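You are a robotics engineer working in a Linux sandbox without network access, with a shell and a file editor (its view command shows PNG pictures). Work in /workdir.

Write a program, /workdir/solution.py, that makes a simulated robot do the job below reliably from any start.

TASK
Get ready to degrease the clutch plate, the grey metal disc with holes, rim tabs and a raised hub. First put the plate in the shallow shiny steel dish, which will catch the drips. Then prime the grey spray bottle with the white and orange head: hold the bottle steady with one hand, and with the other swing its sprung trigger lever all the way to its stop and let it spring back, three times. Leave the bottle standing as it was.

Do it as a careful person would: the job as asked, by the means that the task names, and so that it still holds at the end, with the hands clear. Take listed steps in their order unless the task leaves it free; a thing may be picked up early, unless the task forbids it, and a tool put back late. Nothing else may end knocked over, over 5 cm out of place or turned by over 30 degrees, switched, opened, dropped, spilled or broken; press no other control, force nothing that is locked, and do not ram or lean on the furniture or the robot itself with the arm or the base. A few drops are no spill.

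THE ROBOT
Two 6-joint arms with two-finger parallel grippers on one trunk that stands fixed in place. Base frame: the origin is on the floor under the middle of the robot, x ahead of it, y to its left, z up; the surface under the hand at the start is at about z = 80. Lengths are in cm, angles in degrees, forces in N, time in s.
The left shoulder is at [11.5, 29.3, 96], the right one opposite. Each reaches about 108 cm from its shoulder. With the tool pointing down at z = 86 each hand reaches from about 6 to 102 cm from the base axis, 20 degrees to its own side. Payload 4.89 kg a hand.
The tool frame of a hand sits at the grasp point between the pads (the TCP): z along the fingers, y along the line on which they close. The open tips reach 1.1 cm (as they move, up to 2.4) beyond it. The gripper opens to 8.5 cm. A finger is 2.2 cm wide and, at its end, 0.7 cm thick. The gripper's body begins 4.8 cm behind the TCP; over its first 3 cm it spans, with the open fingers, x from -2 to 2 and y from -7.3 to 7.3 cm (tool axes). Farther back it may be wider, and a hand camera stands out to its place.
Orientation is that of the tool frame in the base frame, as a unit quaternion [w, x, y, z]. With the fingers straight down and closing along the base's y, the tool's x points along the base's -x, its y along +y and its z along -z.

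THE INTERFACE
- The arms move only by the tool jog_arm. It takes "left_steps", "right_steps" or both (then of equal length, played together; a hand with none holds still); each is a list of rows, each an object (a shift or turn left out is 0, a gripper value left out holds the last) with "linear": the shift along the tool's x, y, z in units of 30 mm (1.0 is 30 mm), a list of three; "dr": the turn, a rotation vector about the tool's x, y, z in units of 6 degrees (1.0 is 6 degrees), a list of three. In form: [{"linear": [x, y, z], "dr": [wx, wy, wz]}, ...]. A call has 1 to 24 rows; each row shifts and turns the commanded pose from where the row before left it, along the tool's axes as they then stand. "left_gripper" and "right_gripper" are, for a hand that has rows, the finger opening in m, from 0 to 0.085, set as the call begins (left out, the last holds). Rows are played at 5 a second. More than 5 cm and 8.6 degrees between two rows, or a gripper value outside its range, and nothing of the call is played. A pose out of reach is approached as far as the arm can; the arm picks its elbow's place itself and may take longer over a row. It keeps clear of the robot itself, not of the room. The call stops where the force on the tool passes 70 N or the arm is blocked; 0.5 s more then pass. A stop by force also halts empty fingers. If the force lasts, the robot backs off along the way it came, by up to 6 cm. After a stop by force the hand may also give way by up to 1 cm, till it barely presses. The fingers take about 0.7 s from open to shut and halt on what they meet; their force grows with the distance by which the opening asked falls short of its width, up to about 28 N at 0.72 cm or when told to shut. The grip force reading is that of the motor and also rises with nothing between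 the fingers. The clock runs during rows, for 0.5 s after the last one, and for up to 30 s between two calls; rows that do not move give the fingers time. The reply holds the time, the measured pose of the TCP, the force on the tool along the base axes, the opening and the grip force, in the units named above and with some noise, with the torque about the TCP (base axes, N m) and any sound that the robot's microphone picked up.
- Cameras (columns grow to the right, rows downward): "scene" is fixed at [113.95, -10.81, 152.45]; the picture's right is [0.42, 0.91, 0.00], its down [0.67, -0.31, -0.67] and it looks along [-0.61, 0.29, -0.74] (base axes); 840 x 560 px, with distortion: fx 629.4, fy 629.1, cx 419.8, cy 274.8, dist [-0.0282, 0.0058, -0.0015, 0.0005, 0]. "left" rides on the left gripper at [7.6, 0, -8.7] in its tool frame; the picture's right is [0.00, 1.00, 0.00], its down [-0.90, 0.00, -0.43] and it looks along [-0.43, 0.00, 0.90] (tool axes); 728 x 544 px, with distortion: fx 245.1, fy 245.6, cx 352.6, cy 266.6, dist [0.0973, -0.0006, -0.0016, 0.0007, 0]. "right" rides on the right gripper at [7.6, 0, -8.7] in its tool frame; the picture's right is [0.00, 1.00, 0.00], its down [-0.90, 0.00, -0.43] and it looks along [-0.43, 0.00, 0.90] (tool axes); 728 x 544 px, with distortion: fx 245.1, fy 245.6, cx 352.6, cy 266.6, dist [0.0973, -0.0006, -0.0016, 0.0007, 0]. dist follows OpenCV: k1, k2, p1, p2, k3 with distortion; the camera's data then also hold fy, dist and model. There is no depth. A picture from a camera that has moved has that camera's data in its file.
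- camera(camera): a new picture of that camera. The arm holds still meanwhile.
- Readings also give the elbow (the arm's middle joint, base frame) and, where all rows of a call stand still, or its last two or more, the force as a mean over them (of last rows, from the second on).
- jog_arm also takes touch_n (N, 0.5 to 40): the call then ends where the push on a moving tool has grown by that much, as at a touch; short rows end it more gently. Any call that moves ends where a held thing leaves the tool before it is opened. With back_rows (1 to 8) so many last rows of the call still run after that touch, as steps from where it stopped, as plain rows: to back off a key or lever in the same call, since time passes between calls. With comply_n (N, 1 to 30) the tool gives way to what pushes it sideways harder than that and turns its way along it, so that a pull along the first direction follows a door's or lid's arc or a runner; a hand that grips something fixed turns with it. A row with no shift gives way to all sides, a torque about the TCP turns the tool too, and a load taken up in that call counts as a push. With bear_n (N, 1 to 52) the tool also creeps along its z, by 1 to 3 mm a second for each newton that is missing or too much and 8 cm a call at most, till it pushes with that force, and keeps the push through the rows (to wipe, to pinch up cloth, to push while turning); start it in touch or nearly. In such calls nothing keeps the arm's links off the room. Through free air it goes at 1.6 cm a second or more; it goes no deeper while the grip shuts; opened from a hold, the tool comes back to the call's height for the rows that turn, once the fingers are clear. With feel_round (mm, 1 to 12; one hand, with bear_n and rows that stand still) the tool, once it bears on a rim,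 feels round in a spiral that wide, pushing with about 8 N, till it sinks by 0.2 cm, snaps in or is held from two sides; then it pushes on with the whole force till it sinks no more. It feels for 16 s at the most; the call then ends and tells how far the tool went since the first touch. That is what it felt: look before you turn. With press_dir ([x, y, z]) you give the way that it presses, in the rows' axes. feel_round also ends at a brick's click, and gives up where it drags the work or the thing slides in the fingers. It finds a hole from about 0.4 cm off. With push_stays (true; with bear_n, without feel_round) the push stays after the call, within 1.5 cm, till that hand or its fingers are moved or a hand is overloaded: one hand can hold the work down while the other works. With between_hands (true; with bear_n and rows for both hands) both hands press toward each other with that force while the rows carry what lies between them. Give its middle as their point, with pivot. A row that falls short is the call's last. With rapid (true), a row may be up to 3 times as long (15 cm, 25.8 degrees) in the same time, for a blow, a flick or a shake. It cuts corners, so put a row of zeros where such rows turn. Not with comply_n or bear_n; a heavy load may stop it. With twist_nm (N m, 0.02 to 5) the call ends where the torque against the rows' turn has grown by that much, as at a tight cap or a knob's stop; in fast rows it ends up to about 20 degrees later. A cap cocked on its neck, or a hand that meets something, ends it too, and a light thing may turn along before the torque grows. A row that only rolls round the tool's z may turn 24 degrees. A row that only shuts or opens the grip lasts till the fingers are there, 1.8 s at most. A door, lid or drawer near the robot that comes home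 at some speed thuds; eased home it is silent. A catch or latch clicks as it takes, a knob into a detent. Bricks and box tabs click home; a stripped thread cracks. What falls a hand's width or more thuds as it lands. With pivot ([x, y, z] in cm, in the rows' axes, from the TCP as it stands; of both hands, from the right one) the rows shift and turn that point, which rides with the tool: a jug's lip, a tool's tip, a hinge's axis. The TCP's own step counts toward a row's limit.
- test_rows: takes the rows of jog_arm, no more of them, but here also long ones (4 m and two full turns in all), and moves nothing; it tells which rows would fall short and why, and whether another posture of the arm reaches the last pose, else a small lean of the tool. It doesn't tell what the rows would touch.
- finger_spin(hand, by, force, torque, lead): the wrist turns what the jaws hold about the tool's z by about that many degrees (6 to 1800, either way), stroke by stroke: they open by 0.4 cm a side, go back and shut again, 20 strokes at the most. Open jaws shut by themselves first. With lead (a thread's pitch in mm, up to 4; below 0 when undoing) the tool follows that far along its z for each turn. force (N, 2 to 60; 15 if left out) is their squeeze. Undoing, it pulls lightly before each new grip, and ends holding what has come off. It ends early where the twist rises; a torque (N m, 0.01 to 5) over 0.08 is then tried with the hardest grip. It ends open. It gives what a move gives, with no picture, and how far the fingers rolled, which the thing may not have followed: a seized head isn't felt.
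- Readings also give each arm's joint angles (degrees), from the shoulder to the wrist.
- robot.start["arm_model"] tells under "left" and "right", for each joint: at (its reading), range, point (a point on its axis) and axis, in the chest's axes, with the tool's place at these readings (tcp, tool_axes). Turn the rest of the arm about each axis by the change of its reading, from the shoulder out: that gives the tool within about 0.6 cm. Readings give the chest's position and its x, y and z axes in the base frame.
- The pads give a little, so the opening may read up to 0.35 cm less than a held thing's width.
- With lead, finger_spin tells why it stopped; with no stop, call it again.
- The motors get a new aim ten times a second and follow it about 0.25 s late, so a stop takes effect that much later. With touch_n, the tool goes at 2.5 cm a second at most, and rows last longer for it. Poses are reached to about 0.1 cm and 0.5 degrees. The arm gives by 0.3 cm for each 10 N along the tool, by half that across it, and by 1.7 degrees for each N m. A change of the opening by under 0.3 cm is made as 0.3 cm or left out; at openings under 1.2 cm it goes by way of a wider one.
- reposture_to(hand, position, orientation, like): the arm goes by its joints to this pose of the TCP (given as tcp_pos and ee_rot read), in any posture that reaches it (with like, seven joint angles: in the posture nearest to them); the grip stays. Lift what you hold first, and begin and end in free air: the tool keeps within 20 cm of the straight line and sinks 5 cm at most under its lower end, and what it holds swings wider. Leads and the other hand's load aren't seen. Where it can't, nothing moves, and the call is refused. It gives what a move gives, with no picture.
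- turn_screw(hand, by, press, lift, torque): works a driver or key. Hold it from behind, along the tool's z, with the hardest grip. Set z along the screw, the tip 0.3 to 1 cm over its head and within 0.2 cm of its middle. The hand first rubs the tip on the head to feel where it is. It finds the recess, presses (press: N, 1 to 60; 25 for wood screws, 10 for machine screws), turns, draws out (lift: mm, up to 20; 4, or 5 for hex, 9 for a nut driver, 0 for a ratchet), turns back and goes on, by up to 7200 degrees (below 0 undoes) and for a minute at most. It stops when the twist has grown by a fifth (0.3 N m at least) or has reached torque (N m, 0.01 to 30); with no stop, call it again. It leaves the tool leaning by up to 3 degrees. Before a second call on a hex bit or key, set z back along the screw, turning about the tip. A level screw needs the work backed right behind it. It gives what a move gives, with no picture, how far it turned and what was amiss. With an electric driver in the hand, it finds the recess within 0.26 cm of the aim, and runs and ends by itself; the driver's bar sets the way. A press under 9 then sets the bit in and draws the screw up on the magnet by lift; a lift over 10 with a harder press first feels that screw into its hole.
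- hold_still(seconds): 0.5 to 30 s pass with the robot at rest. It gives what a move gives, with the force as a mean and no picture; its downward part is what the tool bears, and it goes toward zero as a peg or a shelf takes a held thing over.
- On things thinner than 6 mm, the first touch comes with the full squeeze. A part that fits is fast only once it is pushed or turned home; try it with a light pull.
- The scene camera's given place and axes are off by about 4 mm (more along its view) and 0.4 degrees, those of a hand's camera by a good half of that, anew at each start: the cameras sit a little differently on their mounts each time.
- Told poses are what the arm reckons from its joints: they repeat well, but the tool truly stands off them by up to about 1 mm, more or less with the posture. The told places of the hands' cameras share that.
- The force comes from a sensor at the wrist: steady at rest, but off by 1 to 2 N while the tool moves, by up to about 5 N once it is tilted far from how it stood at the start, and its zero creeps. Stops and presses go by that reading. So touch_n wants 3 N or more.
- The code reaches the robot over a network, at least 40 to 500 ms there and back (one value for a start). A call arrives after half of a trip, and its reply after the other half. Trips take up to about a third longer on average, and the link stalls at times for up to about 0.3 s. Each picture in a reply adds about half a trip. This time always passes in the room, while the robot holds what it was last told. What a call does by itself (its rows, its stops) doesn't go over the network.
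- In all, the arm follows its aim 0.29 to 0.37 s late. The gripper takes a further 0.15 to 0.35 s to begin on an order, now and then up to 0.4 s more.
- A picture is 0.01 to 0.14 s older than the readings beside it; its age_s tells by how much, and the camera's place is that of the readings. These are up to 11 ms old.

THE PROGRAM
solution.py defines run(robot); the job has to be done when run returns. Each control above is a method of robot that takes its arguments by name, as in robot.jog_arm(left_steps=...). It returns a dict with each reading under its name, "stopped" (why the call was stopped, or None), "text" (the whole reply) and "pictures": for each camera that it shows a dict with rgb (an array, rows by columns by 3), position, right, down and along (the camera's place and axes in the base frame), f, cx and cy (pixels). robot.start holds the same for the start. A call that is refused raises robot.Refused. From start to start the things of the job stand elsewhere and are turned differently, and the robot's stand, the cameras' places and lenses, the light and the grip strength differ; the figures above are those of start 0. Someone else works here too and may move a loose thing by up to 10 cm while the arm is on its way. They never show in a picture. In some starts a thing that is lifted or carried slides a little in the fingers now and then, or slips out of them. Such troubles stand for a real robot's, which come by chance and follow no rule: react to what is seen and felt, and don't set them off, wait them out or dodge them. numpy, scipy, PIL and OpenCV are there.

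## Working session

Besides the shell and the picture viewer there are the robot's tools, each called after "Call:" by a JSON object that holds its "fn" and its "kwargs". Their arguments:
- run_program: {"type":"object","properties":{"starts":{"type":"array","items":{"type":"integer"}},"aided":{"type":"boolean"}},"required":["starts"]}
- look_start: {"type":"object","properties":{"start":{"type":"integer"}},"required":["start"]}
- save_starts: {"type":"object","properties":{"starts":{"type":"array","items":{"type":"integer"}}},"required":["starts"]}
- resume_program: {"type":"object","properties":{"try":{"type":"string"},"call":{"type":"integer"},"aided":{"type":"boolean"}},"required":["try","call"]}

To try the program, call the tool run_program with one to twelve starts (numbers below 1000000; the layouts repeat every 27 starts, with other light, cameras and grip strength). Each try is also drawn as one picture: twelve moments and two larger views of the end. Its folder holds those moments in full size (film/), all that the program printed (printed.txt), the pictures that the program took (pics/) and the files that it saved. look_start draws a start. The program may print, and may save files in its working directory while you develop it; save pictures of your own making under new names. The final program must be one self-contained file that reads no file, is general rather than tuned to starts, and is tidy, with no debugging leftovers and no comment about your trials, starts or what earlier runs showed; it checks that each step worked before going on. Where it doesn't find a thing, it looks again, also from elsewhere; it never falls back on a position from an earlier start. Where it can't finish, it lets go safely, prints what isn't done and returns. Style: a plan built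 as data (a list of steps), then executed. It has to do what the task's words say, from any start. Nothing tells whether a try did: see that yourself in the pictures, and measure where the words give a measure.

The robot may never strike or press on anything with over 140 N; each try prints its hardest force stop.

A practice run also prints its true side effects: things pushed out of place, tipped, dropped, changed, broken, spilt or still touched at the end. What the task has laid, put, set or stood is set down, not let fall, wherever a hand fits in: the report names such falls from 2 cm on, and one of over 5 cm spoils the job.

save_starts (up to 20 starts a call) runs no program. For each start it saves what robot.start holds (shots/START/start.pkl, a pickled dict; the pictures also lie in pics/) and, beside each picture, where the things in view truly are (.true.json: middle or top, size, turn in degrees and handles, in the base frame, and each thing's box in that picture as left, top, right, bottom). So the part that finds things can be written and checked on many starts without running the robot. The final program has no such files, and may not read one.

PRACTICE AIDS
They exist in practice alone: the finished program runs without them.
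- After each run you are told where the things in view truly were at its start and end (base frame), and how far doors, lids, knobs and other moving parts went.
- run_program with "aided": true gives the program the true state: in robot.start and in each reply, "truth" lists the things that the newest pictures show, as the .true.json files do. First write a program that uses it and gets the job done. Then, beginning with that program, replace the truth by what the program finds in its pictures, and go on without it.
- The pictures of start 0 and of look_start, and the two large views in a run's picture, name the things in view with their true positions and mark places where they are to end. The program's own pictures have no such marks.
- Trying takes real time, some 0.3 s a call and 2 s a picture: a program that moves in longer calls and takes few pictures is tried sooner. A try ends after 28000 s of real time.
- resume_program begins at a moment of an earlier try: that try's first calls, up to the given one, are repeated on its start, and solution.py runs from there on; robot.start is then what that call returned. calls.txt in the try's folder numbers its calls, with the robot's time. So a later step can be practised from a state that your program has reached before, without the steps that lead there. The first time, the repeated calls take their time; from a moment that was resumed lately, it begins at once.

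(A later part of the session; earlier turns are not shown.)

```bash
cd /workdir/dev; cat mk.sh; wc -l p*.py final.py dbg.py; cat p0_head.py p1_vision.py
```

```text
#!/bin/bash
cd /workdir/dev
cat p0_head.py p1_vision.py p2_arm.py p3_grips.py p4_job.py > final.py
if [ "$1" = final ]; then cp final.py ../solution.py; else cat final.py dbg.py > ../solution.py; fi
python -c "import runpy; runpy.run_path('../solution.py')" && wc -l ../solution.py
    97 p0_head.py
   258 p1_vision.py
   282 p2_arm.py
   106 p3_grips.py
   449 p4_job.py
  1192 final.py
    99 dbg.py
  2483 total
"""Put the clutch plate in the steel dish, then prime the spray bottle with two hands.

Lengths are in cm, angles in degrees, forces in N, all in the robot's base frame.
"""
from collections import namedtuple
from contextlib import suppress
from functools import cached_property
from itertools import product

import cv2
import numpy as np
from scipy.ndimage import map_coordinates, maximum_filter
from scipy.optimize import minimize
from scipy.spatial.transform import Rotation

X, Y, Z = np.eye(3)
HANDS = ("left", "right")
CAMERAS = ("scene", *HANDS)
BENCH_Z = 80.0
WORK_CENTRE, WORK_EXTENT = np.array([68.0, 0.0, BENCH_Z]), 55.0


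class Setback(Exception):
    """A step did not work out; it may be tried again."""


# ---------------------------------------------------------------- geometry

class Pose(namedtuple("Pose", "pos rot")):
    """A place and a rotation matrix."""

    def at(self, points):
        return self.pos + np.asarray(points, float) @ self.rot.T

    def local(self, points):
        return (np.asarray(points, float) - self.pos) @ self.rot

    def shifted(self, by):
        return Pose(self.pos + by, self.rot)

    def backed(self, by):
        return self.shifted(-by * self.rot[:, 2])


def level(place, height=0.0):
    """An unturned pose over the place, this high above the bench."""
    return Pose(np.array([place[0], place[1], BENCH_Z + height]), np.eye(3))


def compose(frame, pose):
    return Pose(frame.at(pose.pos), frame.rot @ pose.rot)


def relative(frame, pose):
    return Pose(frame.local(pose.pos), frame.rot.T @ pose.rot)


def tilt(pose):
    return float(np.degrees(np.arccos(np.clip(pose.rot[2, 2], -1, 1))))


def unspun(pose):
    """The pose with its lean alone."""
    return Pose(pose.pos, turn(heading(bearing(pose.rot[:, 2]) + 90), tilt(pose)))


def turn(axis, degrees):
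    return Rotation.from_rotvec(np.asarray(axis, float) * np.radians(degrees)).as_matrix()


def turn_between(a, b):
    """The rotation vector, in degrees and in the axes of a, that turns a into b."""
    return np.degrees(Rotation.from_matrix(a.T @ b).as_rotvec())


def heading(degrees):
    return np.array([np.cos(np.radians(degrees)), np.sin(np.radians(degrees)), 0.0])


def bearing(vector):
    return np.degrees(np.arctan2(vector[1], vector[0]))


def aimed(azimuth, dip):
    """Tool axes that point along the azimuth, dip below level, the camera on top."""
    return turn(Z, azimuth) @ turn(Y, dip) @ np.column_stack([Z, -Y, X])


def flat_distance(a, b):
    return float(np.hypot(*(a - b)[:2]))


def circle(radius, height, count, centre=(0.0, 0.0)):
    angle = np.arange(count) * 2 * np.pi / count
    return np.column_stack([centre[0] + radius * np.cos(angle),
                            centre[1] + radius * np.sin(angle), np.full(count, height)])


# ---------------------------------------------------------------- pictures

class View:
    """A picture with its camera."""

    def __init__(self, picture, fixed):
        self.rgb = np.asarray(picture["rgb"], np.float32)
        self.camera = Pose(np.asarray(picture["position"], float),
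                           np.column_stack([picture["right"], picture["down"], picture["along"]]))
        self.focal = np.array([picture["f"], picture.get("fy", picture["f"])], float)
        self.centre = np.array([picture["cx"], picture["cy"]], float)
        self.dist = np.asarray(picture.get("dist", np.zeros(5)), float)
        self.fixed = fixed

    def pixels(self, points):
        local = self.camera.local(points)
        depth = np.maximum(local[..., 2], 1e-3)
        x, y = np.clip(local[..., 0] / depth, -3, 3), np.clip(local[..., 1] / depth, -3, 3)
        k1, k2, p1, p2, k3 = self.dist
        r2 = x * x + y * y
        radial = 1 + r2 * (k1 + r2 * (k2 + r2 * k3))
        bent = np.stack([x * radial + 2 * p1 * x * y + p2 * (r2 + 2 * x * x),
                         y * radial + p1 * (r2 + 2 * y * y) + 2 * p2 * x * y], -1)
        return bent * self.focal + self.centre

    def ray(self, pixel):
        ideal = cv2.undistortPoints(np.reshape((pixel - self.centre) / self.focal, (1, 1, 2)),
                                    np.eye(3), self.dist)
        way = self.camera.rot @ np.append(ideal, 1.0)
        return way / np.linalg.norm(way)

    def on_level(self, pixel, height):
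        """Where the pixel's ray comes down to this height, or None."""
        way = self.ray(pixel)
        if way[2] > -0.05 or height > self.camera.pos[2]:
            return None
        return self.camera.pos + way * (height - self.camera.pos[2]) / way[2]

    def shows(self, points):
        pixel = self.pixels(points)
        return np.all((pixel > 2) & (pixel < np.array(self.rgb.shape[1::-1]) - 3), axis=-1)

    def doubt(self, point):
        """How far the camera's calibration may misplace this point."""
        distance = np.linalg.norm(point - self.camera.pos)
        return np.hypot(0.4, 0.007 * distance) if self.fixed else np.hypot(0.2, 0.006 * distance)

    @cached_property
    def edges(self):
        return edge_field(self.rgb)

    @cached_property
    def orange(self):
        red, green, blue = np.moveaxis(cv2.GaussianBlur(self.rgb, (0, 0), 0.6), -1, 0)
        hue = (green - blue) / np.maximum(red - blue, 1)
        return (ramp((red - blue) / (np.minimum(red, 160) + 6), 0.5, 0.72) * ramp(red, 18, 40)
                * ramp(hue, 0.3, 0.42) * ramp(hue, 0.92, 0.8))


def ramp(value, zero, one):
    return np.clip((value - zero) / (one - zero), 0, 1).astype(np.float32)


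def edge_field(rgb):
    """Per pixel a complex number: twice the edge's direction, and near 1 on a clear edge."""
    level = np.sqrt(cv2.GaussianBlur(rgb, (0, 0), 0.8) + 4)
    slope = cv2.Sobel(level, cv2.CV_32F, 1, 0) + 1j * cv2.Sobel(level, cv2.CV_32F, 0, 1)
    energy = (np.abs(slope) ** 2).sum(-1)
    grain = np.median(energy[energy > 1e-9]) if energy.max() > 1e-9 else 1.0
    return (slope ** 2).sum(-1) / (energy + 6 * grain)


# ---------------------------------------------------------------- plate and dish

class Outline:
    """The circles that a round thing shows: (radius, height, centre, points) each."""

    def __init__(self, circles, period=0):
        self.points = np.vstack([circle(r, z, n, c) for r, z, c, n in circles])
        self.normals = np.vstack([circle(1.0, 0.0, n) for _, _, _, n in circles])
        self.tangents = np.cross(Z, self.normals)
        self.spins = np.arange(0, period, 6.5) if period else [0.0]

    def score(self, view, pose):
        """How well the picture's edges follow the circles, from about 0 to 1."""
        pixel = view.pixels(pose.at(self.points))
        step = (view.pixels(pose.at(self.points + 0.02 * self.tangents)) - pixel) @ [1, 1j]
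        found = map_coordinates(view.edges, pixel.T[::-1], order=1)
        return float(np.mean(-(found * np.conj(step ** 2)).real / (np.abs(step) ** 2 + 1e-12)))

    def scan(self, view, around, extent, cell=0.2):
        """The likeliest few poses in the plane of the given one, up to extent away from it."""
        half = int(8 / cell)
        marks = np.arange(-extent - 8, extent + 8, cell)
        total = np.zeros((len(self.spins), len(marks), len(marks)), np.float32)
        for z in np.unique(self.points[:, 2]):
            grid = around.at(np.stack(np.broadcast_arrays(marks[None, :], marks[:, None], z), -1))
            seen = view.shows(grid)
            top = cv2.remap(view.rgb, view.pixels(grid).astype(np.float32), None, cv2.INTER_LINEAR)
            field = edge_field(top * seen[..., None]) * cv2.erode(seen.astype(np.uint8), np.ones((7, 7)))
            here = self.points[:, 2] == z
            for layer, spin in zip(total, self.spins):
                rot = turn(Z, spin)
                cells = np.round((self.points[here] @ rot.T)[:, :2] / cell).astype(int) + half
                kernel = np.zeros((2 * half + 1,) * 2, complex)
                np.add.at(kernel, (cells[:, 1], cells[:, 0]), (self.normals[here] @ rot.T @ [1, 1j, 0]) ** 2)
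                for part in (np.real, np.imag):
                    layer += cv2.filter2D(part(field).astype(np.float32), -1, part(kernel).astype(np.float32),
                                          borderType=cv2.BORDER_CONSTANT)
        best = total.max(0)[half:-half, half:-half]
        peaks = np.argwhere(best == maximum_filter(best, int(2 / cell)))
        peaks = np.array(sorted(peaks, key=lambda peak: -best[tuple(peak)])[:3]) + half
        return [compose(around, Pose(np.array([marks[c], marks[r], 0]), turn(Z, self.spins[total[:, r, c].argmax()])))
                for r, c in peaks]

    def fit(self, view, guess, freedom):
        """Polish a pose by the shifts (0 to 2) and turns (3 to 5) that are free: (score, pose)."""
        def posed(values):
            change = np.zeros(6)
            change[freedom] = values
            return compose(guess, Pose(change[:3], turn(change[3:], 15)))

        simplex = np.vstack([np.zeros(len(freedom)), 0.15 * np.eye(len(freedom))])
        result = minimize(lambda values: -self.score(view, posed(values)), simplex[0], method="Nelder-Mead",
                          options={"initial_simplex": simplex, "xatol": 0.005, "fatol": 1e-3})
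        return -result.fun, posed(result.x)

    def find(self, view, planes, extent):
        """The best (score, pose) in any of the planes."""
        freedom = [0, 1, 5] if len(self.spins) > 1 else [0, 1]
        return best_of(self.fit(view, guess, freedom) for plane in planes for guess in self.scan(view, plane, extent))


def best_of(findings):
    return max(findings, key=lambda found: found[0], default=(0.0, None))


PLATE = Outline([(5.7, 0.3, (0, 0), 72)] + [(0.6, 0.3, 3.75 * heading(k * 360 / 7), 16) for k in range(7)], 360 / 7)
DISH = Outline([(7.3, 4.15, (0, 0), 120), (6.1, 1.3, (0, 0), 80)])
RIM = Outline([(7.3, 4.15, (0, 0), 120)])
SEAT_HEIGHT = 1.9
CLEAR, FAIR, SURE, HALF_HIDDEN = 0.7, 0.45, 0.38, 0.26


def fit_plate(view, planes, extent):
    """The best (score, pose) for the plate near any of the planes, its height and lean left free."""
    return best_of(PLATE.fit(view, PLATE.find(view, [plane], extent)[1], range(6)) for plane in planes)


def leaning_planes(place):
    """Where a plate may lie that is propped on something, such as the dish's rim."""
    return [Pose(level(place, 2.8).pos, turn(heading(way), lean)) for way, lean in product(range(0, 360, 45), (12, 26))]


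# ---------------------------------------------------------------- spray bottle
# Its frame: the origin under the neck, x along the nozzle, z up the neck.

def slab(profile, half_width):
    return np.array([(x, y, z) for x, z in profile for y in (-half_width, half_width)])


def drum(radius, low, high):
    return np.vstack([circle(radius, low, 20), circle(radius, high, 20)])


COLLAR = np.array([0.0, 0.0, 17.1])
UNDER_HEAD = [drum(1.62, 16.1, 18.1), drum(1.05, 18.1, 19.2),
              slab([(3.15, 19.9), (4.1, 20.1), (4.75, 17.4), (3.9, 17.4)], 0.55),
              slab([(4.75, 17.4), (3.9, 17.4), (3.9, 15.35), (4.45, 15.35)], 0.5)]
NECK = [drum(1.4, 14.5, 16.1)]
NOZZLE = [slab([(4.45, 20.65), (5.8, 20.65), (5.8, 22.1), (4.45, 22.1)], 0.75)]
HEAD = [slab([(4.35, 22.35), (4.35, 20.35), (1.2, 19.3), (-1.6, 19.2), (-2.9, 21.8), (-2.0, 22.2)], 1.2),
        slab([(-1.6, 19.2), (-3.4, 18.2), (-3.9, 18.7), (-2.9, 21.8)], 1.2)]


def match_head(view, pose, slack, detail):
    """Slide the head's drawn shape over the picture's orange parts.

    Gives the orange area that it explains, the area that it expects, and the collar's pixel.
    """
    collar = pose.at(COLLAR)
    anchor = view.pixels(collar)
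    zoom = detail * np.linalg.norm(collar - view.camera.pos) / view.focal[0]
    zoom /= np.sqrt(1 + np.sum(((anchor - view.centre) / view.focal) ** 2))
    eye = pose.local(view.camera.pos)
    layers = sorted([(2 if eye[2] < 16.1 else -1, NECK, 2), (eye[2] < 19.2, UNDER_HEAD, 1),
                     (0.5, HEAD, 2), (eye[0] > 4.35, NOZZLE, 1)], key=lambda layer: layer[0])
    shapes = [((view.pixels(pose.at(part)) - anchor) * zoom, ink) for _, parts, ink in layers for part in parts]
    corners = np.vstack([shape for shape, _ in shapes])
    low = np.floor(corners.min(0)) - detail
    size = np.minimum(corners.max(0) - low + detail, 40 * detail).astype(int)
    canvas = np.zeros(size[::-1], np.uint8)
    for shape, ink in shapes:
        cv2.fillConvexPoly(canvas, cv2.convexHull(np.int32((shape - low) * 16)), ink, shift=4)
    drawn = (canvas == 1).astype(np.float32)
    around = cv2.dilate(np.minimum(canvas, 1), np.ones((detail + 1,) * 2)) - cv2.dilate(drawn, np.ones((3, 3)))
    margin = int(slack * detail)
    corner = anchor + (low - margin) / zoom
    patch = cv2.warpAffine(view.orange, np.array([[1 / zoom, 0, corner[0]], [0, 1 / zoom, corner[1]]]),
                           tuple(size + 2 * margin), flags=cv2.INTER_LINEAR | cv2.WARP_INVERSE_MAP)
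    response = cv2.matchTemplate(patch, 2 * drawn - around, cv2.TM_CCORR) - drawn.sum()
    _, best, _, place = cv2.minMaxLoc(response)
    return best / detail ** 2, drawn.sum() / detail ** 2, anchor + (np.array(place) - margin) / zoom


def fit_bottle(views, guess, turns, slack, detail):
    """Try the turns about the collar in all views, then cross the rays: (quality, pose) or None."""
    collar = guess.at(COLLAR)
    views = [view for view in views if view.shows(collar)]
    weights = np.array([view.doubt(collar) ** -2 for view in views])
    trials = []
    for degrees in turns:
        rot = turn(Z, degrees) @ guess.rot
        matches = [match_head(view, Pose(collar - rot @ COLLAR, rot), slack, detail) for view in views]
        trials.append((sum(np.sqrt(w) * max(m[0], 0) for w, m in zip(weights, matches)), rot, matches))
    _, rot, matches = max(trials, key=lambda trial: trial[0])
    normal, target, qualities = 1e-4 * np.eye(3), np.zeros(3), []
    for view, weight, (explained, expected, pixel) in zip(views, weights, matches):
        quality = explained / max(expected, 4.0)
        if quality > 0.2:
            way = view.ray(pixel)
            across = weight * quality * (np.eye(3) - np.outer(way, way))
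            normal, target = normal + across, target + across @ (view.camera.pos - collar)
            qualities.append(quality)
    if not qualities:
        return None
    collar = collar + np.append(np.linalg.solve(normal[:2, :2], target[:2]), 0)
    return sum(qualities), Pose(collar - rot @ COLLAR, rot)


def polish_bottle(views, guess):
    found = (0.0, guess)
    for turns, slack, detail in ((range(-36, 37, 6), 2.5, 6), (range(-8, 9, 2), 1.5, 10), (range(-2, 3), 1.5, 14)):
        found = found and fit_bottle(views, found[1], turns, slack, detail)
    return found


STANDING = (np.eye(3), BENCH_Z + COLLAR[2])
LYING = [(turn(X, side * 95), BENCH_Z + 1.8) for side in (1, -1)]


def find_bottle(views, attitudes):
    """Search all orange patches for the spray head: the best (quality, pose)."""
    guesses = []
    for view, (rot, height) in product(views, attitudes):
        _, _, stats, centres = cv2.connectedComponentsWithStats((view.orange > 0.5).astype(np.uint8))
        for pixel, area in zip(centres[1:], stats[1:, cv2.CC_STAT_AREA]):
            point = view.on_level(pixel, height)
            if point is None or np.abs(point - WORK_CENTRE).max() > WORK_EXTENT:
                continue
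            if 0.7 < area * (np.linalg.norm(point - view.camera.pos) / view.focal[0]) ** 2 < 60:
                guesses.append(fit_bottle([view], Pose(point - rot @ COLLAR, rot), range(0, 360, 20), 5, 4))
    guesses = sorted(filter(None, guesses), key=lambda found: -found[0])[:6]
    fits = [fit_bottle(views, pose, range(0, 360, 15), 3, 4) for _, pose in guesses]
    fits = sorted(filter(None, fits), key=lambda found: -found[0])[:3]
    return best_of(filter(None, (polish_bottle(views, pose) for _, pose in fits)))
```

```bash
cd /workdir/dev; cat p2_arm.py p3_grips.py
```

```text
# ---------------------------------------------------------------- arm model
# The sizes are those of the left arm; the right one is its mirror image.

MIRROR = np.diag([1.0, -1.0, 1.0])
SHOULDER = np.array([6.0, 42.0, 96.0])
UPPER_ARM, FOREARM, WRIST_OFFSET, WRIST_LINK, TOOL_LENGTH = 42.5, 39.2, 13.4, 10.0, 24.2
TOOL_AT_ZERO = np.column_stack([-X, -Z, -Y])
USABLE_JOINTS = np.array([[-165, 165], [-88, 108], [12, 158], [-60, 267], [12, 164], [-172, 172]])
ARM_GAP, BOTTLE_GAP = 5.5, 1.5
POST, POST_RADIUS = np.array([-5.0, 0.0]), 3.0
GRIPPER_BALLS = np.array([[0, 0, -7, 3.0], [7.8, 0, -9.8, 2.6], [-4.2, 0, -10, 2.3],
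                          [0, 4.8, -6, 2.3], [0, -4.8, -6, 2.3]])
FINGER_BALLS = np.array([[0, 3.8, -1, 2.0], [0, -3.8, -1, 2.0], [0, 0, 0.5, 2.0]])
BOTTLE_BALLS = np.array([[0, 0, 3, 4.6], [0, 0, 8, 4.4], [0, 0, 13, 3.0],
                         [-1.5, 0, 20, 3.0], [3, 0, 20.5, 3.0], [3, 0, 17, 2.4]])

Arm = namedtuple("Arm", "joints tool upper fore wrist gripper fingers")


def sided(hand, pose):
    return pose if hand == "left" else Pose(MIRROR @ pose.pos, MIRROR @ pose.rot @ MIRROR)


def other(hand):
    return HANDS[1 - HANDS.index(hand)]


def placed(balls, pose):
    return np.column_stack([pose.at(balls[:, :3]), balls[:, 3]])


def gap(first, second):
    """The least clearance between two sets of balls (x, y, z, radius)."""
    apart = np.linalg.norm(first[:, None, :3] - second[None, :, :3], axis=2)
    return (apart - first[:, None, 3] - second[None, :, 3]).min()


def lowest(balls):
    return (balls[:, 2] - balls[:, 3]).min()


def joints_for(hand, pose):
    """The six joint angles that reach the pose with elbow and wrist as at the start, or None."""
    pos, rot = sided(hand, pose)
    wrist = pos - TOOL_LENGTH * rot[:, 2] - SHOULDER
    if np.hypot(*wrist[:2]) <= WRIST_OFFSET:
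        return None
    out = np.sqrt(wrist[:2] @ wrist[:2] - WRIST_OFFSET ** 2)
    swing = bearing(wrist) + bearing((out, WRIST_OFFSET))
    rot = turn(Z, -swing) @ rot
    bend = np.degrees(np.arccos(np.clip(-rot[1, 2], -1, 1)))
    pitch = bearing((-rot[2, 2], -rot[0, 2]))
    out, up = np.array([out, wrist[2]]) - WRIST_LINK * heading(-pitch)[:2]
    cosine = (out ** 2 + up ** 2 - UPPER_ARM ** 2 - FOREARM ** 2) / (2 * UPPER_ARM * FOREARM)
    if abs(cosine) > 1:
        return None
    elbow = np.degrees(np.arccos(cosine))
    lift = bearing((up, out)) - bearing(UPPER_ARM * X + FOREARM * heading(elbow))
    rest = (turn(Y, pitch) @ turn(X, bend)).T @ rot @ TOOL_AT_ZERO.T
    return np.array([-swing, lift, elbow, lift + elbow - pitch, bend, bearing(rest[0, [0, 2]])])


def arm_at(hand, joints):
    """The arm at these joint angles, its parts as sets of balls."""
    def rods(*parts):
        balls = np.vstack([np.column_stack([np.linspace(a, b, n), np.full(n, r)]) for a, b, r, n in parts])
        return balls if hand == "left" else balls * [1, -1, 1, 1]

    base = turn(Z, -joints[0])
    side = base[:, 1]
    elbow = SHOULDER + UPPER_ARM * (base @ turn(Y, joints[1]))[:, 2]
    first = elbow + FOREARM * (base @ turn(Y, joints[1] + joints[2]))[:, 2]
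    pitched = base @ turn(Y, joints[1] + joints[2] - joints[3])
    second = first - WRIST_OFFSET * side
    third = second + WRIST_LINK * pitched[:, 0]
    rot = pitched @ turn(X, joints[4]) @ turn(Y, joints[5]) @ TOOL_AT_ZERO
    tool = sided(hand, Pose(third + TOOL_LENGTH * rot[:, 2], rot))
    return Arm(joints, tool,
               rods((SHOULDER - 14 * Z, SHOULDER, 7.0, 3), (SHOULDER, SHOULDER - 15 * side, 6.5, 4),
                    (SHOULDER - 13.8 * side, elbow - 13.8 * side, 5.5, 10), (elbow - 15 * side, elbow, 6.2, 4)),
               rods((elbow - 0.7 * side, first - 0.7 * side, 4.5, 11)),
               rods((first + 2 * side, second, 4.5, 5), (second - 2 * pitched[:, 0], third, 4.5, 4)),
               np.vstack([rods((third - 2 * rot[:, 2], third + 13.7 * rot[:, 2], 4.5, 5)),
                          placed(GRIPPER_BALLS, tool)]),
               placed(FINGER_BALLS, tool))


def body(arm):
    return np.vstack([arm.upper, arm.fore, arm.wrist, arm.gripper])


def usable(arm, headroom):
    """Whether the arm is off its limits and clear of itself, the post and the bench's clutter."""
    balls = body(arm)
    low = balls[balls[:, 2] - balls[:, 3] < BENCH_Z + 35]
    return bool(np.all((arm.joints > USABLE_JOINTS[:, 0]) & (arm.joints < USABLE_JOINTS[:, 1]))
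                and min(lowest(arm.wrist), lowest(arm.gripper)) > BENCH_Z + headroom
                and (np.linalg.norm(balls[:, :2] - POST, axis=1) - balls[:, 3]).min() > POST_RADIUS + 3
                and not np.any((low[:, 0] + low[:, 3] > 93) & (low[:, 1] < -15))
                and gap(np.vstack([arm.wrist, arm.gripper, arm.fingers]), arm.upper) > 2
                and gap(np.vstack([arm.gripper, arm.fingers]), arm.fore) > 1)


def reach(hand, poses, headroom=5.0):
    """The arm at each of the poses, or None if one is not usable or the wrist would have to flip."""
    arms = []
    for pose in poses:
        joints = joints_for(hand, pose)
        if joints is None or (arms and np.abs(joints - arms[-1].joints).max() > 90):
            return None
        arms.append(arm_at(hand, joints))
        if not usable(arms[-1], headroom):
            return None
    return arms


def strain(arms):
    """A cost for coming near a straight elbow, a straight wrist or a joint's limit."""
    joints = np.array([arm.joints for arm in arms])
    room = np.minimum(joints - USABLE_JOINTS[:, 0], USABLE_JOINTS[:, 1] - joints).min(0)
    return float((np.maximum([16, 16, 22, 16, 20, 16] - room, 0) ** 2).sum() / 12)


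def line(start, goal, step=4.0, step_turn=7.0):
    """The poses after start on the straight way to goal."""
    twist = turn_between(start.rot, goal.rot)
    count = max(np.linalg.norm(goal.pos - start.pos) / step, np.linalg.norm(twist) / step_turn, 1)
    count = int(np.ceil(count - 1e-6))
    return [Pose(start.pos + (goal.pos - start.pos) * part, start.rot @ turn(twist, part))
            for part in np.arange(1, count + 1) / count]


def sweep(hand, start, goal):
    """The poses after start on the way by the joints to goal, or None."""
    ends = [joints_for(hand, pose) for pose in (start, goal)]
    if any(end is None for end in ends):
        return None
    marks = [arm_at(hand, joints).tool for joints in np.linspace(*ends, 21)]
    rows = max(max(np.linalg.norm(b.pos - a.pos) / 4.0, np.linalg.norm(turn_between(a.rot, b.rot)) / 7.0)
               for a, b in zip(marks, marks[1:]))
    return [arm_at(hand, joints).tool for joints in np.linspace(*ends, int(20 * rows) + 2)[1:]]


def routes(hand, start, goal, other_arm, bottle):
    """Ways, as legs of poses (up, across, down), that keep clear of the other arm and the bottle.

    With no place given for the bottle, the hand crosses above its height.
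    """
    def raised(pose, height):
        return pose.shifted(max(BENCH_Z + height - pose.pos[2], 0) * Z)

    def room(arm):
        moving = np.vstack([arm.fore, arm.wrist, arm.gripper, arm.fingers])
        off_bottle = lowest(moving) - BENCH_Z - 23.5 if bottle is None else gap(moving, placed(BOTTLE_BALLS, bottle))
        off_arm = gap(np.vstack([arm.upper, moving]), np.vstack([body(other_arm), other_arm.fingers]))
        return np.array([off_bottle - BOTTLE_GAP, off_arm - ARM_GAP, lowest(arm.fingers) - BENCH_Z - 4])

    inward = heading(bearing(sided(hand, level(SHOULDER)).pos - start.pos))
    for pull, vias, height in product((0, 8), ([], [lookout(hand, 0)], [lookout(hand, 1)]), (29, 34, 26, 18, 42, 0)):
        stops = [raised(start, height).shifted(pull * inward), *vias, raised(goal, height)]
        legs = [line(start, stops[0]), *(sweep(hand, a, b) for a, b in zip(stops, stops[1:])), line(stops[-1], goal)]
        arms = all(legs) and reach(hand, [stops[0]] + [pose for leg in legs[1:] for pose in leg])
        if arms and min(room(arm).min() for arm in arms[1:]) > 0:
            rise = [joints_for(hand, pose) for pose in [start, *legs[0]]]
            rooms = np.array([room(arm_at(hand, joints)) for joints in rise if joints is not None])
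            if np.all(rooms > np.minimum(rooms[0] - 0.5, 0)):
                yield legs


LOOKOUTS = [((48, 36, 122), -55, 50), ((66, 28, 120), -75, 60), ((40, 20, 118), -40, 45), ((72, 24, 118), -115, 55)]


def lookout(hand, number):
    """A pose high over the hand's own side from which its camera overlooks the bench."""
    place, azimuth, dip = LOOKOUTS[number]
    return sided(hand, Pose(np.array(place, float), aimed(azimuth, dip)))


def parked(hand):
    return arm_at(hand, joints_for(hand, lookout(hand, 0)))


# ---------------------------------------------------------------- driving the robot

class Rig:
    """The robot with its newest readings."""

    def __init__(self, robot):
        self.robot = robot
        self.readings = dict(robot.start)
        self.camera_offset = dict.fromkeys(CAMERAS, 0.0)

    def call(self, control, **arguments):
        try:
            reply = getattr(self.robot, control)(**arguments)
        except self.robot.Refused as refusal:
            raise Setback(f"{control} was refused: {refusal}") from refusal
        self.readings.update(reply)
        return reply

    def pose(self, hand):
        w, x, y, z = self.readings[f"{hand}_ee_rot"]
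        return Pose(np.array(self.readings[f"{hand}_tcp_pos"], float), Rotation.from_quat([x, y, z, w]).as_matrix())

    def arm(self, hand):
        return arm_at(hand, np.delete(self.readings[f"{hand}_joint angles"], 2))

    def width(self, hand):
        return self.readings[f"{hand}_gripper_width"]

    def force(self, hand):
        """The force on the hand, as a mean at rest."""
        return np.array(self.call("hold_still", seconds=0.5)[f"{hand}_ft_force"], float)

    def look(self, camera):
        view = View(self.call("camera", camera=camera)["pictures"][camera], fixed=camera == "scene")
        view.camera = view.camera.backed(self.camera_offset[camera])
        return view

    def rows(self, hand, poses):
        return [{"linear": (a.local(b.pos) / 3).tolist(), "dr": (turn_between(a.rot, b.rot) / 6).tolist()}
                for a, b in zip([self.pose(hand), *poses], poses)]

    def follow(self, hand, poses, **options):
        """Play the poses as rows; gives the reason if the robot stopped on the way."""
        rows = self.rows(hand, poses)
        for first in range(0, len(rows), 24):
            stopped = self.call("jog_arm", **{f"{hand}_steps": rows[first:first + 24]}, **options)["stopped"]
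            if stopped:
                return stopped
        return None

    def slide(self, hand, goal, step=3.0, **options):
        return self.follow(hand, line(self.pose(hand), goal, step), **options)

    def nudge(self, hand, by, step=1.0, **options):
        return self.slide(hand, self.pose(hand).shifted(by), step, **options)

    def is_at(self, hand, goal, within=0.15):
        now = self.pose(hand)
        return np.linalg.norm(now.pos - goal.pos) < within and np.linalg.norm(turn_between(now.rot, goal.rot)) < 8 * within

    def arrive(self, hand, goal, step=3.0, **options):
        """Go straight to goal, or raise a setback."""
        for _ in range(3):
            if self.is_at(hand, goal):
                return
            stopped = self.slide(hand, goal, step, **options)
            if stopped:
                raise Setback(f"the {hand} hand was {stopped}")
        if not self.is_at(hand, goal, 0.5):
            raise Setback(f"the {hand} hand falls short of its aim")

    def can_follow(self, hand, legs):
        """Whether the robot itself finds the legs in reach and clear of its own parts."""
        stride = int(np.ceil(sum(map(len, legs)) / (24 - len(legs))))
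        marks = [pose for leg in legs for pose in leg[::-stride][::-1]]
        return "fall short" not in self.call("test_rows", **{f"{hand}_steps": self.rows(hand, marks)})["text"]

    def way(self, hand, goal, bottle):
        """Legs to the goal: above the bottle's height if that can be done, else round the bottle."""
        for known in (None, bottle):
            for legs in routes(hand, self.pose(hand), goal, self.arm(other(hand)), known):
                if self.can_follow(hand, legs):
                    return legs
        raise Setback(f"there is no free way for the {hand} hand")

    def travel(self, hand, legs):
        for leg in legs:
            if not self.is_at(hand, leg[-1]):
                stopped = self.follow(hand, leg)
                if stopped:
                    raise Setback(f"the {hand} hand was {stopped}")
                if not self.is_at(hand, leg[-1], 1.0):
                    self.arrive(hand, leg[-1])

    def set_fingers(self, hand, opening):
        """Open or shut the fingers and wait for them; gives the width they came to."""
        self.call("jog_arm", **{f"{hand}_steps": [{"linear": [0, 0, 0]}] * 5, f"{hand}_gripper": opening / 100})
        return self.width(hand)


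# ---------------------------------------------------------------- choosing grips

STANDOFF = 9.0
CARRY_HEIGHT, CROSSING_HEIGHT = 4.8, 5.8
TRIGGER_FACE = np.array([4.6, 0.0, 16.4])
TRIGGER_TRAVEL = 1.5

Grip = namedtuple("Grip", "hand tool opening widths", defaults=(0.0, None))


def tool_on(point, rot, contact):
    """The tool's pose with these axes that brings a point of the tool to the given point."""
    return Pose(np.asarray(point, float) - rot @ contact, rot)


def bottle_room(arms, bottle):
    return min(gap(np.vstack([body(arm), arm.fingers]), placed(BOTTLE_BALLS, bottle)) for arm in arms)


def staleness(grip, tried):
    """A cost for taking a grip again that was tried before."""
    return 12 * sum(old.hand == grip.hand and np.allclose(old.tool.rot, grip.tool.rot) for old in tried)


def choose_plate_grip(plate, dish, bottle, tried):
    """In the plate's frame, the most upright grip on the hub that also reaches the dish, clear of the bottle."""
    options = []
    for hand, dip, azimuth in product(HANDS, (90, 80, 100, 70, 110, 60, 50), range(0, 360, 15)):
        lean = abs(dip - 90)
        tool = tool_on((1.7 + 0.5 * np.sin(np.radians(lean))) * Z, aimed(azimuth, dip), 1.5 * Z)
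        taken, lifted, over, seated = (compose(frame, tool) for frame in (
            unspun(plate), level(plate.pos, CROSSING_HEIGHT), level(dish.pos, CROSSING_HEIGHT), level(dish.pos, SEAT_HEIGHT)))
        arms = reach(hand, [taken.backed(STANDOFF), taken, lifted, *line(lifted, over, 8), seated, seated.backed(STANDOFF)])
        if arms and bottle_room(arms, bottle) > BOTTLE_GAP:
            cost = lean + strain(arms) + 3 * max(12 - bottle_room(arms, bottle), 0) + abs(arms[0].joints[5]) / 30
            grip = Grip(hand, tool, 7.0, (2.2, 3.6))
            options.append((cost + staleness(grip, tried), grip))
    if not options:
        raise Setback("no hand reaches both the plate and the dish")
    return min(options, key=lambda option: option[0])[1]


def righting_arc(bottle, draw):
    """The poses of a lying bottle as it is drawn along, then tipped up over its foot's edge, which stays on the bench."""
    side = np.sign(bottle.rot[2, 1])
    edge, along = np.array([0.0, -2.1 * side, 0.5]), heading(bearing(bottle.rot[:, 2]))
    stages = [(0, 90), *product(np.arange(0, draw, 1.5), [84]), *product([draw], np.linspace(84, 0, 22))]
    return [bottle] + [tool_on(level(bottle.at(edge), edge[2]).pos + far * along,
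                               bottle.rot @ turn(X, side * (lean - tilt(bottle))), edge) for far, lean in stages]


def choose_righting_grip(bottle, tried):
    """A grip on a lying bottle's shoulder, in its frame, and how far to draw it to have room for the arc."""
    options = []
    for hand, dip, roll, draw in product(HANDS, (25, 15, 35, 45), (0, 180), range(0, 21, 4)):
        axes = aimed(-90 * np.sign(bottle.rot[2, 1]), dip) @ turn(Z, roll)
        grip = Grip(hand, tool_on(13.2 * Z, axes, 0.9 * Z), 7.0, (2.6, 5.6))
        tools = [compose(frame, grip.tool) for frame in righting_arc(bottle, draw)]
        arms = reach(hand, [tools[0].backed(STANDOFF), *tools, tools[-1].backed(STANDOFF)], headroom=3.5)
        if arms:
            cost = strain(arms) + abs(dip - 25) / 2 + roll / 20 + 5 * draw + staleness(grip, tried)
            options.append((cost, grip, draw, arms))
    for _, grip, draw, arms in sorted(options, key=lambda option: option[0]):
        idle, home = parked(other(grip.hand)), lookout(grip.hand, 0)
        if (min(gap(body(arm), body(idle)) for arm in arms) > ARM_GAP
                and any(routes(grip.hand, home, arms[0].tool, idle, bottle))
                and any(routes(grip.hand, arms[-1].tool, home, idle, righting_arc(bottle, draw)[-1]))):
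            return grip, draw
    raise Setback("no hand can stand the bottle up")


def holding_grips(hand):
    """(cost, grip) in the bottle's frame: round the neck from behind, else on the head's flanks."""
    for azimuth in range(-50, 51, 10):
        yield azimuth ** 2 / 45, Grip(hand, tool_on(14.4 * Z, aimed(azimuth, 18), 0.8 * Z), 7.0, (2.5, 4.0))
    for dip, roll in product((90, 70, 50, 35), (180, 0)):
        tool = tool_on([-0.8, 0, 20.9], aimed(0, dip) @ turn(Z, roll), 1.2 * Z)
        yield 50 + (90 - dip) / 10, Grip(hand, tool, 7.0, (2.0, 2.8))


def pressing_grips(hand):
    """(cost, grip) in the bottle's frame: the shut fingertips' upper edge on the trigger's face."""
    for azimuth, dip in product(range(-50, 51, 10), (25, 15, 35)):
        edge = np.array([1.1, -0.45 * np.clip(azimuth / 30, -1, 1), 2.4])
        yield azimuth ** 2 / 35 + abs(dip - 25) / 4, Grip(hand, tool_on(TRIGGER_FACE, aimed(180 + azimuth, dip), edge))


def choose_priming_grips(bottle, tried):
    """The best (holding grip, pressing grip) in the bottle's frame for which both arms have a way."""
    def reachable(grips, push):
        for cost, grip in grips:
            tool = compose(bottle, grip.tool)
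            arms = reach(grip.hand, [tool.backed(STANDOFF), tool.backed(STANDOFF / 2), tool.shifted(-push * bottle.rot[:, 0])])
            if arms:
                yield cost + strain(arms) + staleness(grip, tried), grip, arms

    pairs = [(hold[0] + press[0], hold[1:], press[1:]) for hand in HANDS
             for hold, press in product(reachable(holding_grips(hand), 0), reachable(pressing_grips(other(hand)), 2))]
    for _, (hold, hold_arms), (press, press_arms) in sorted(pairs, key=lambda pair: pair[0]):
        if (min(gap(body(a), body(b)) for a, b in product(hold_arms, press_arms)) > ARM_GAP
                and any(routes(press.hand, lookout(press.hand, 0), press_arms[0].tool, parked(hold.hand), bottle))
                and any(routes(hold.hand, lookout(hold.hand, 0), hold_arms[0].tool, press_arms[0], bottle))):
            return hold, press
    raise Setback("the two hands cannot both reach the bottle")
```

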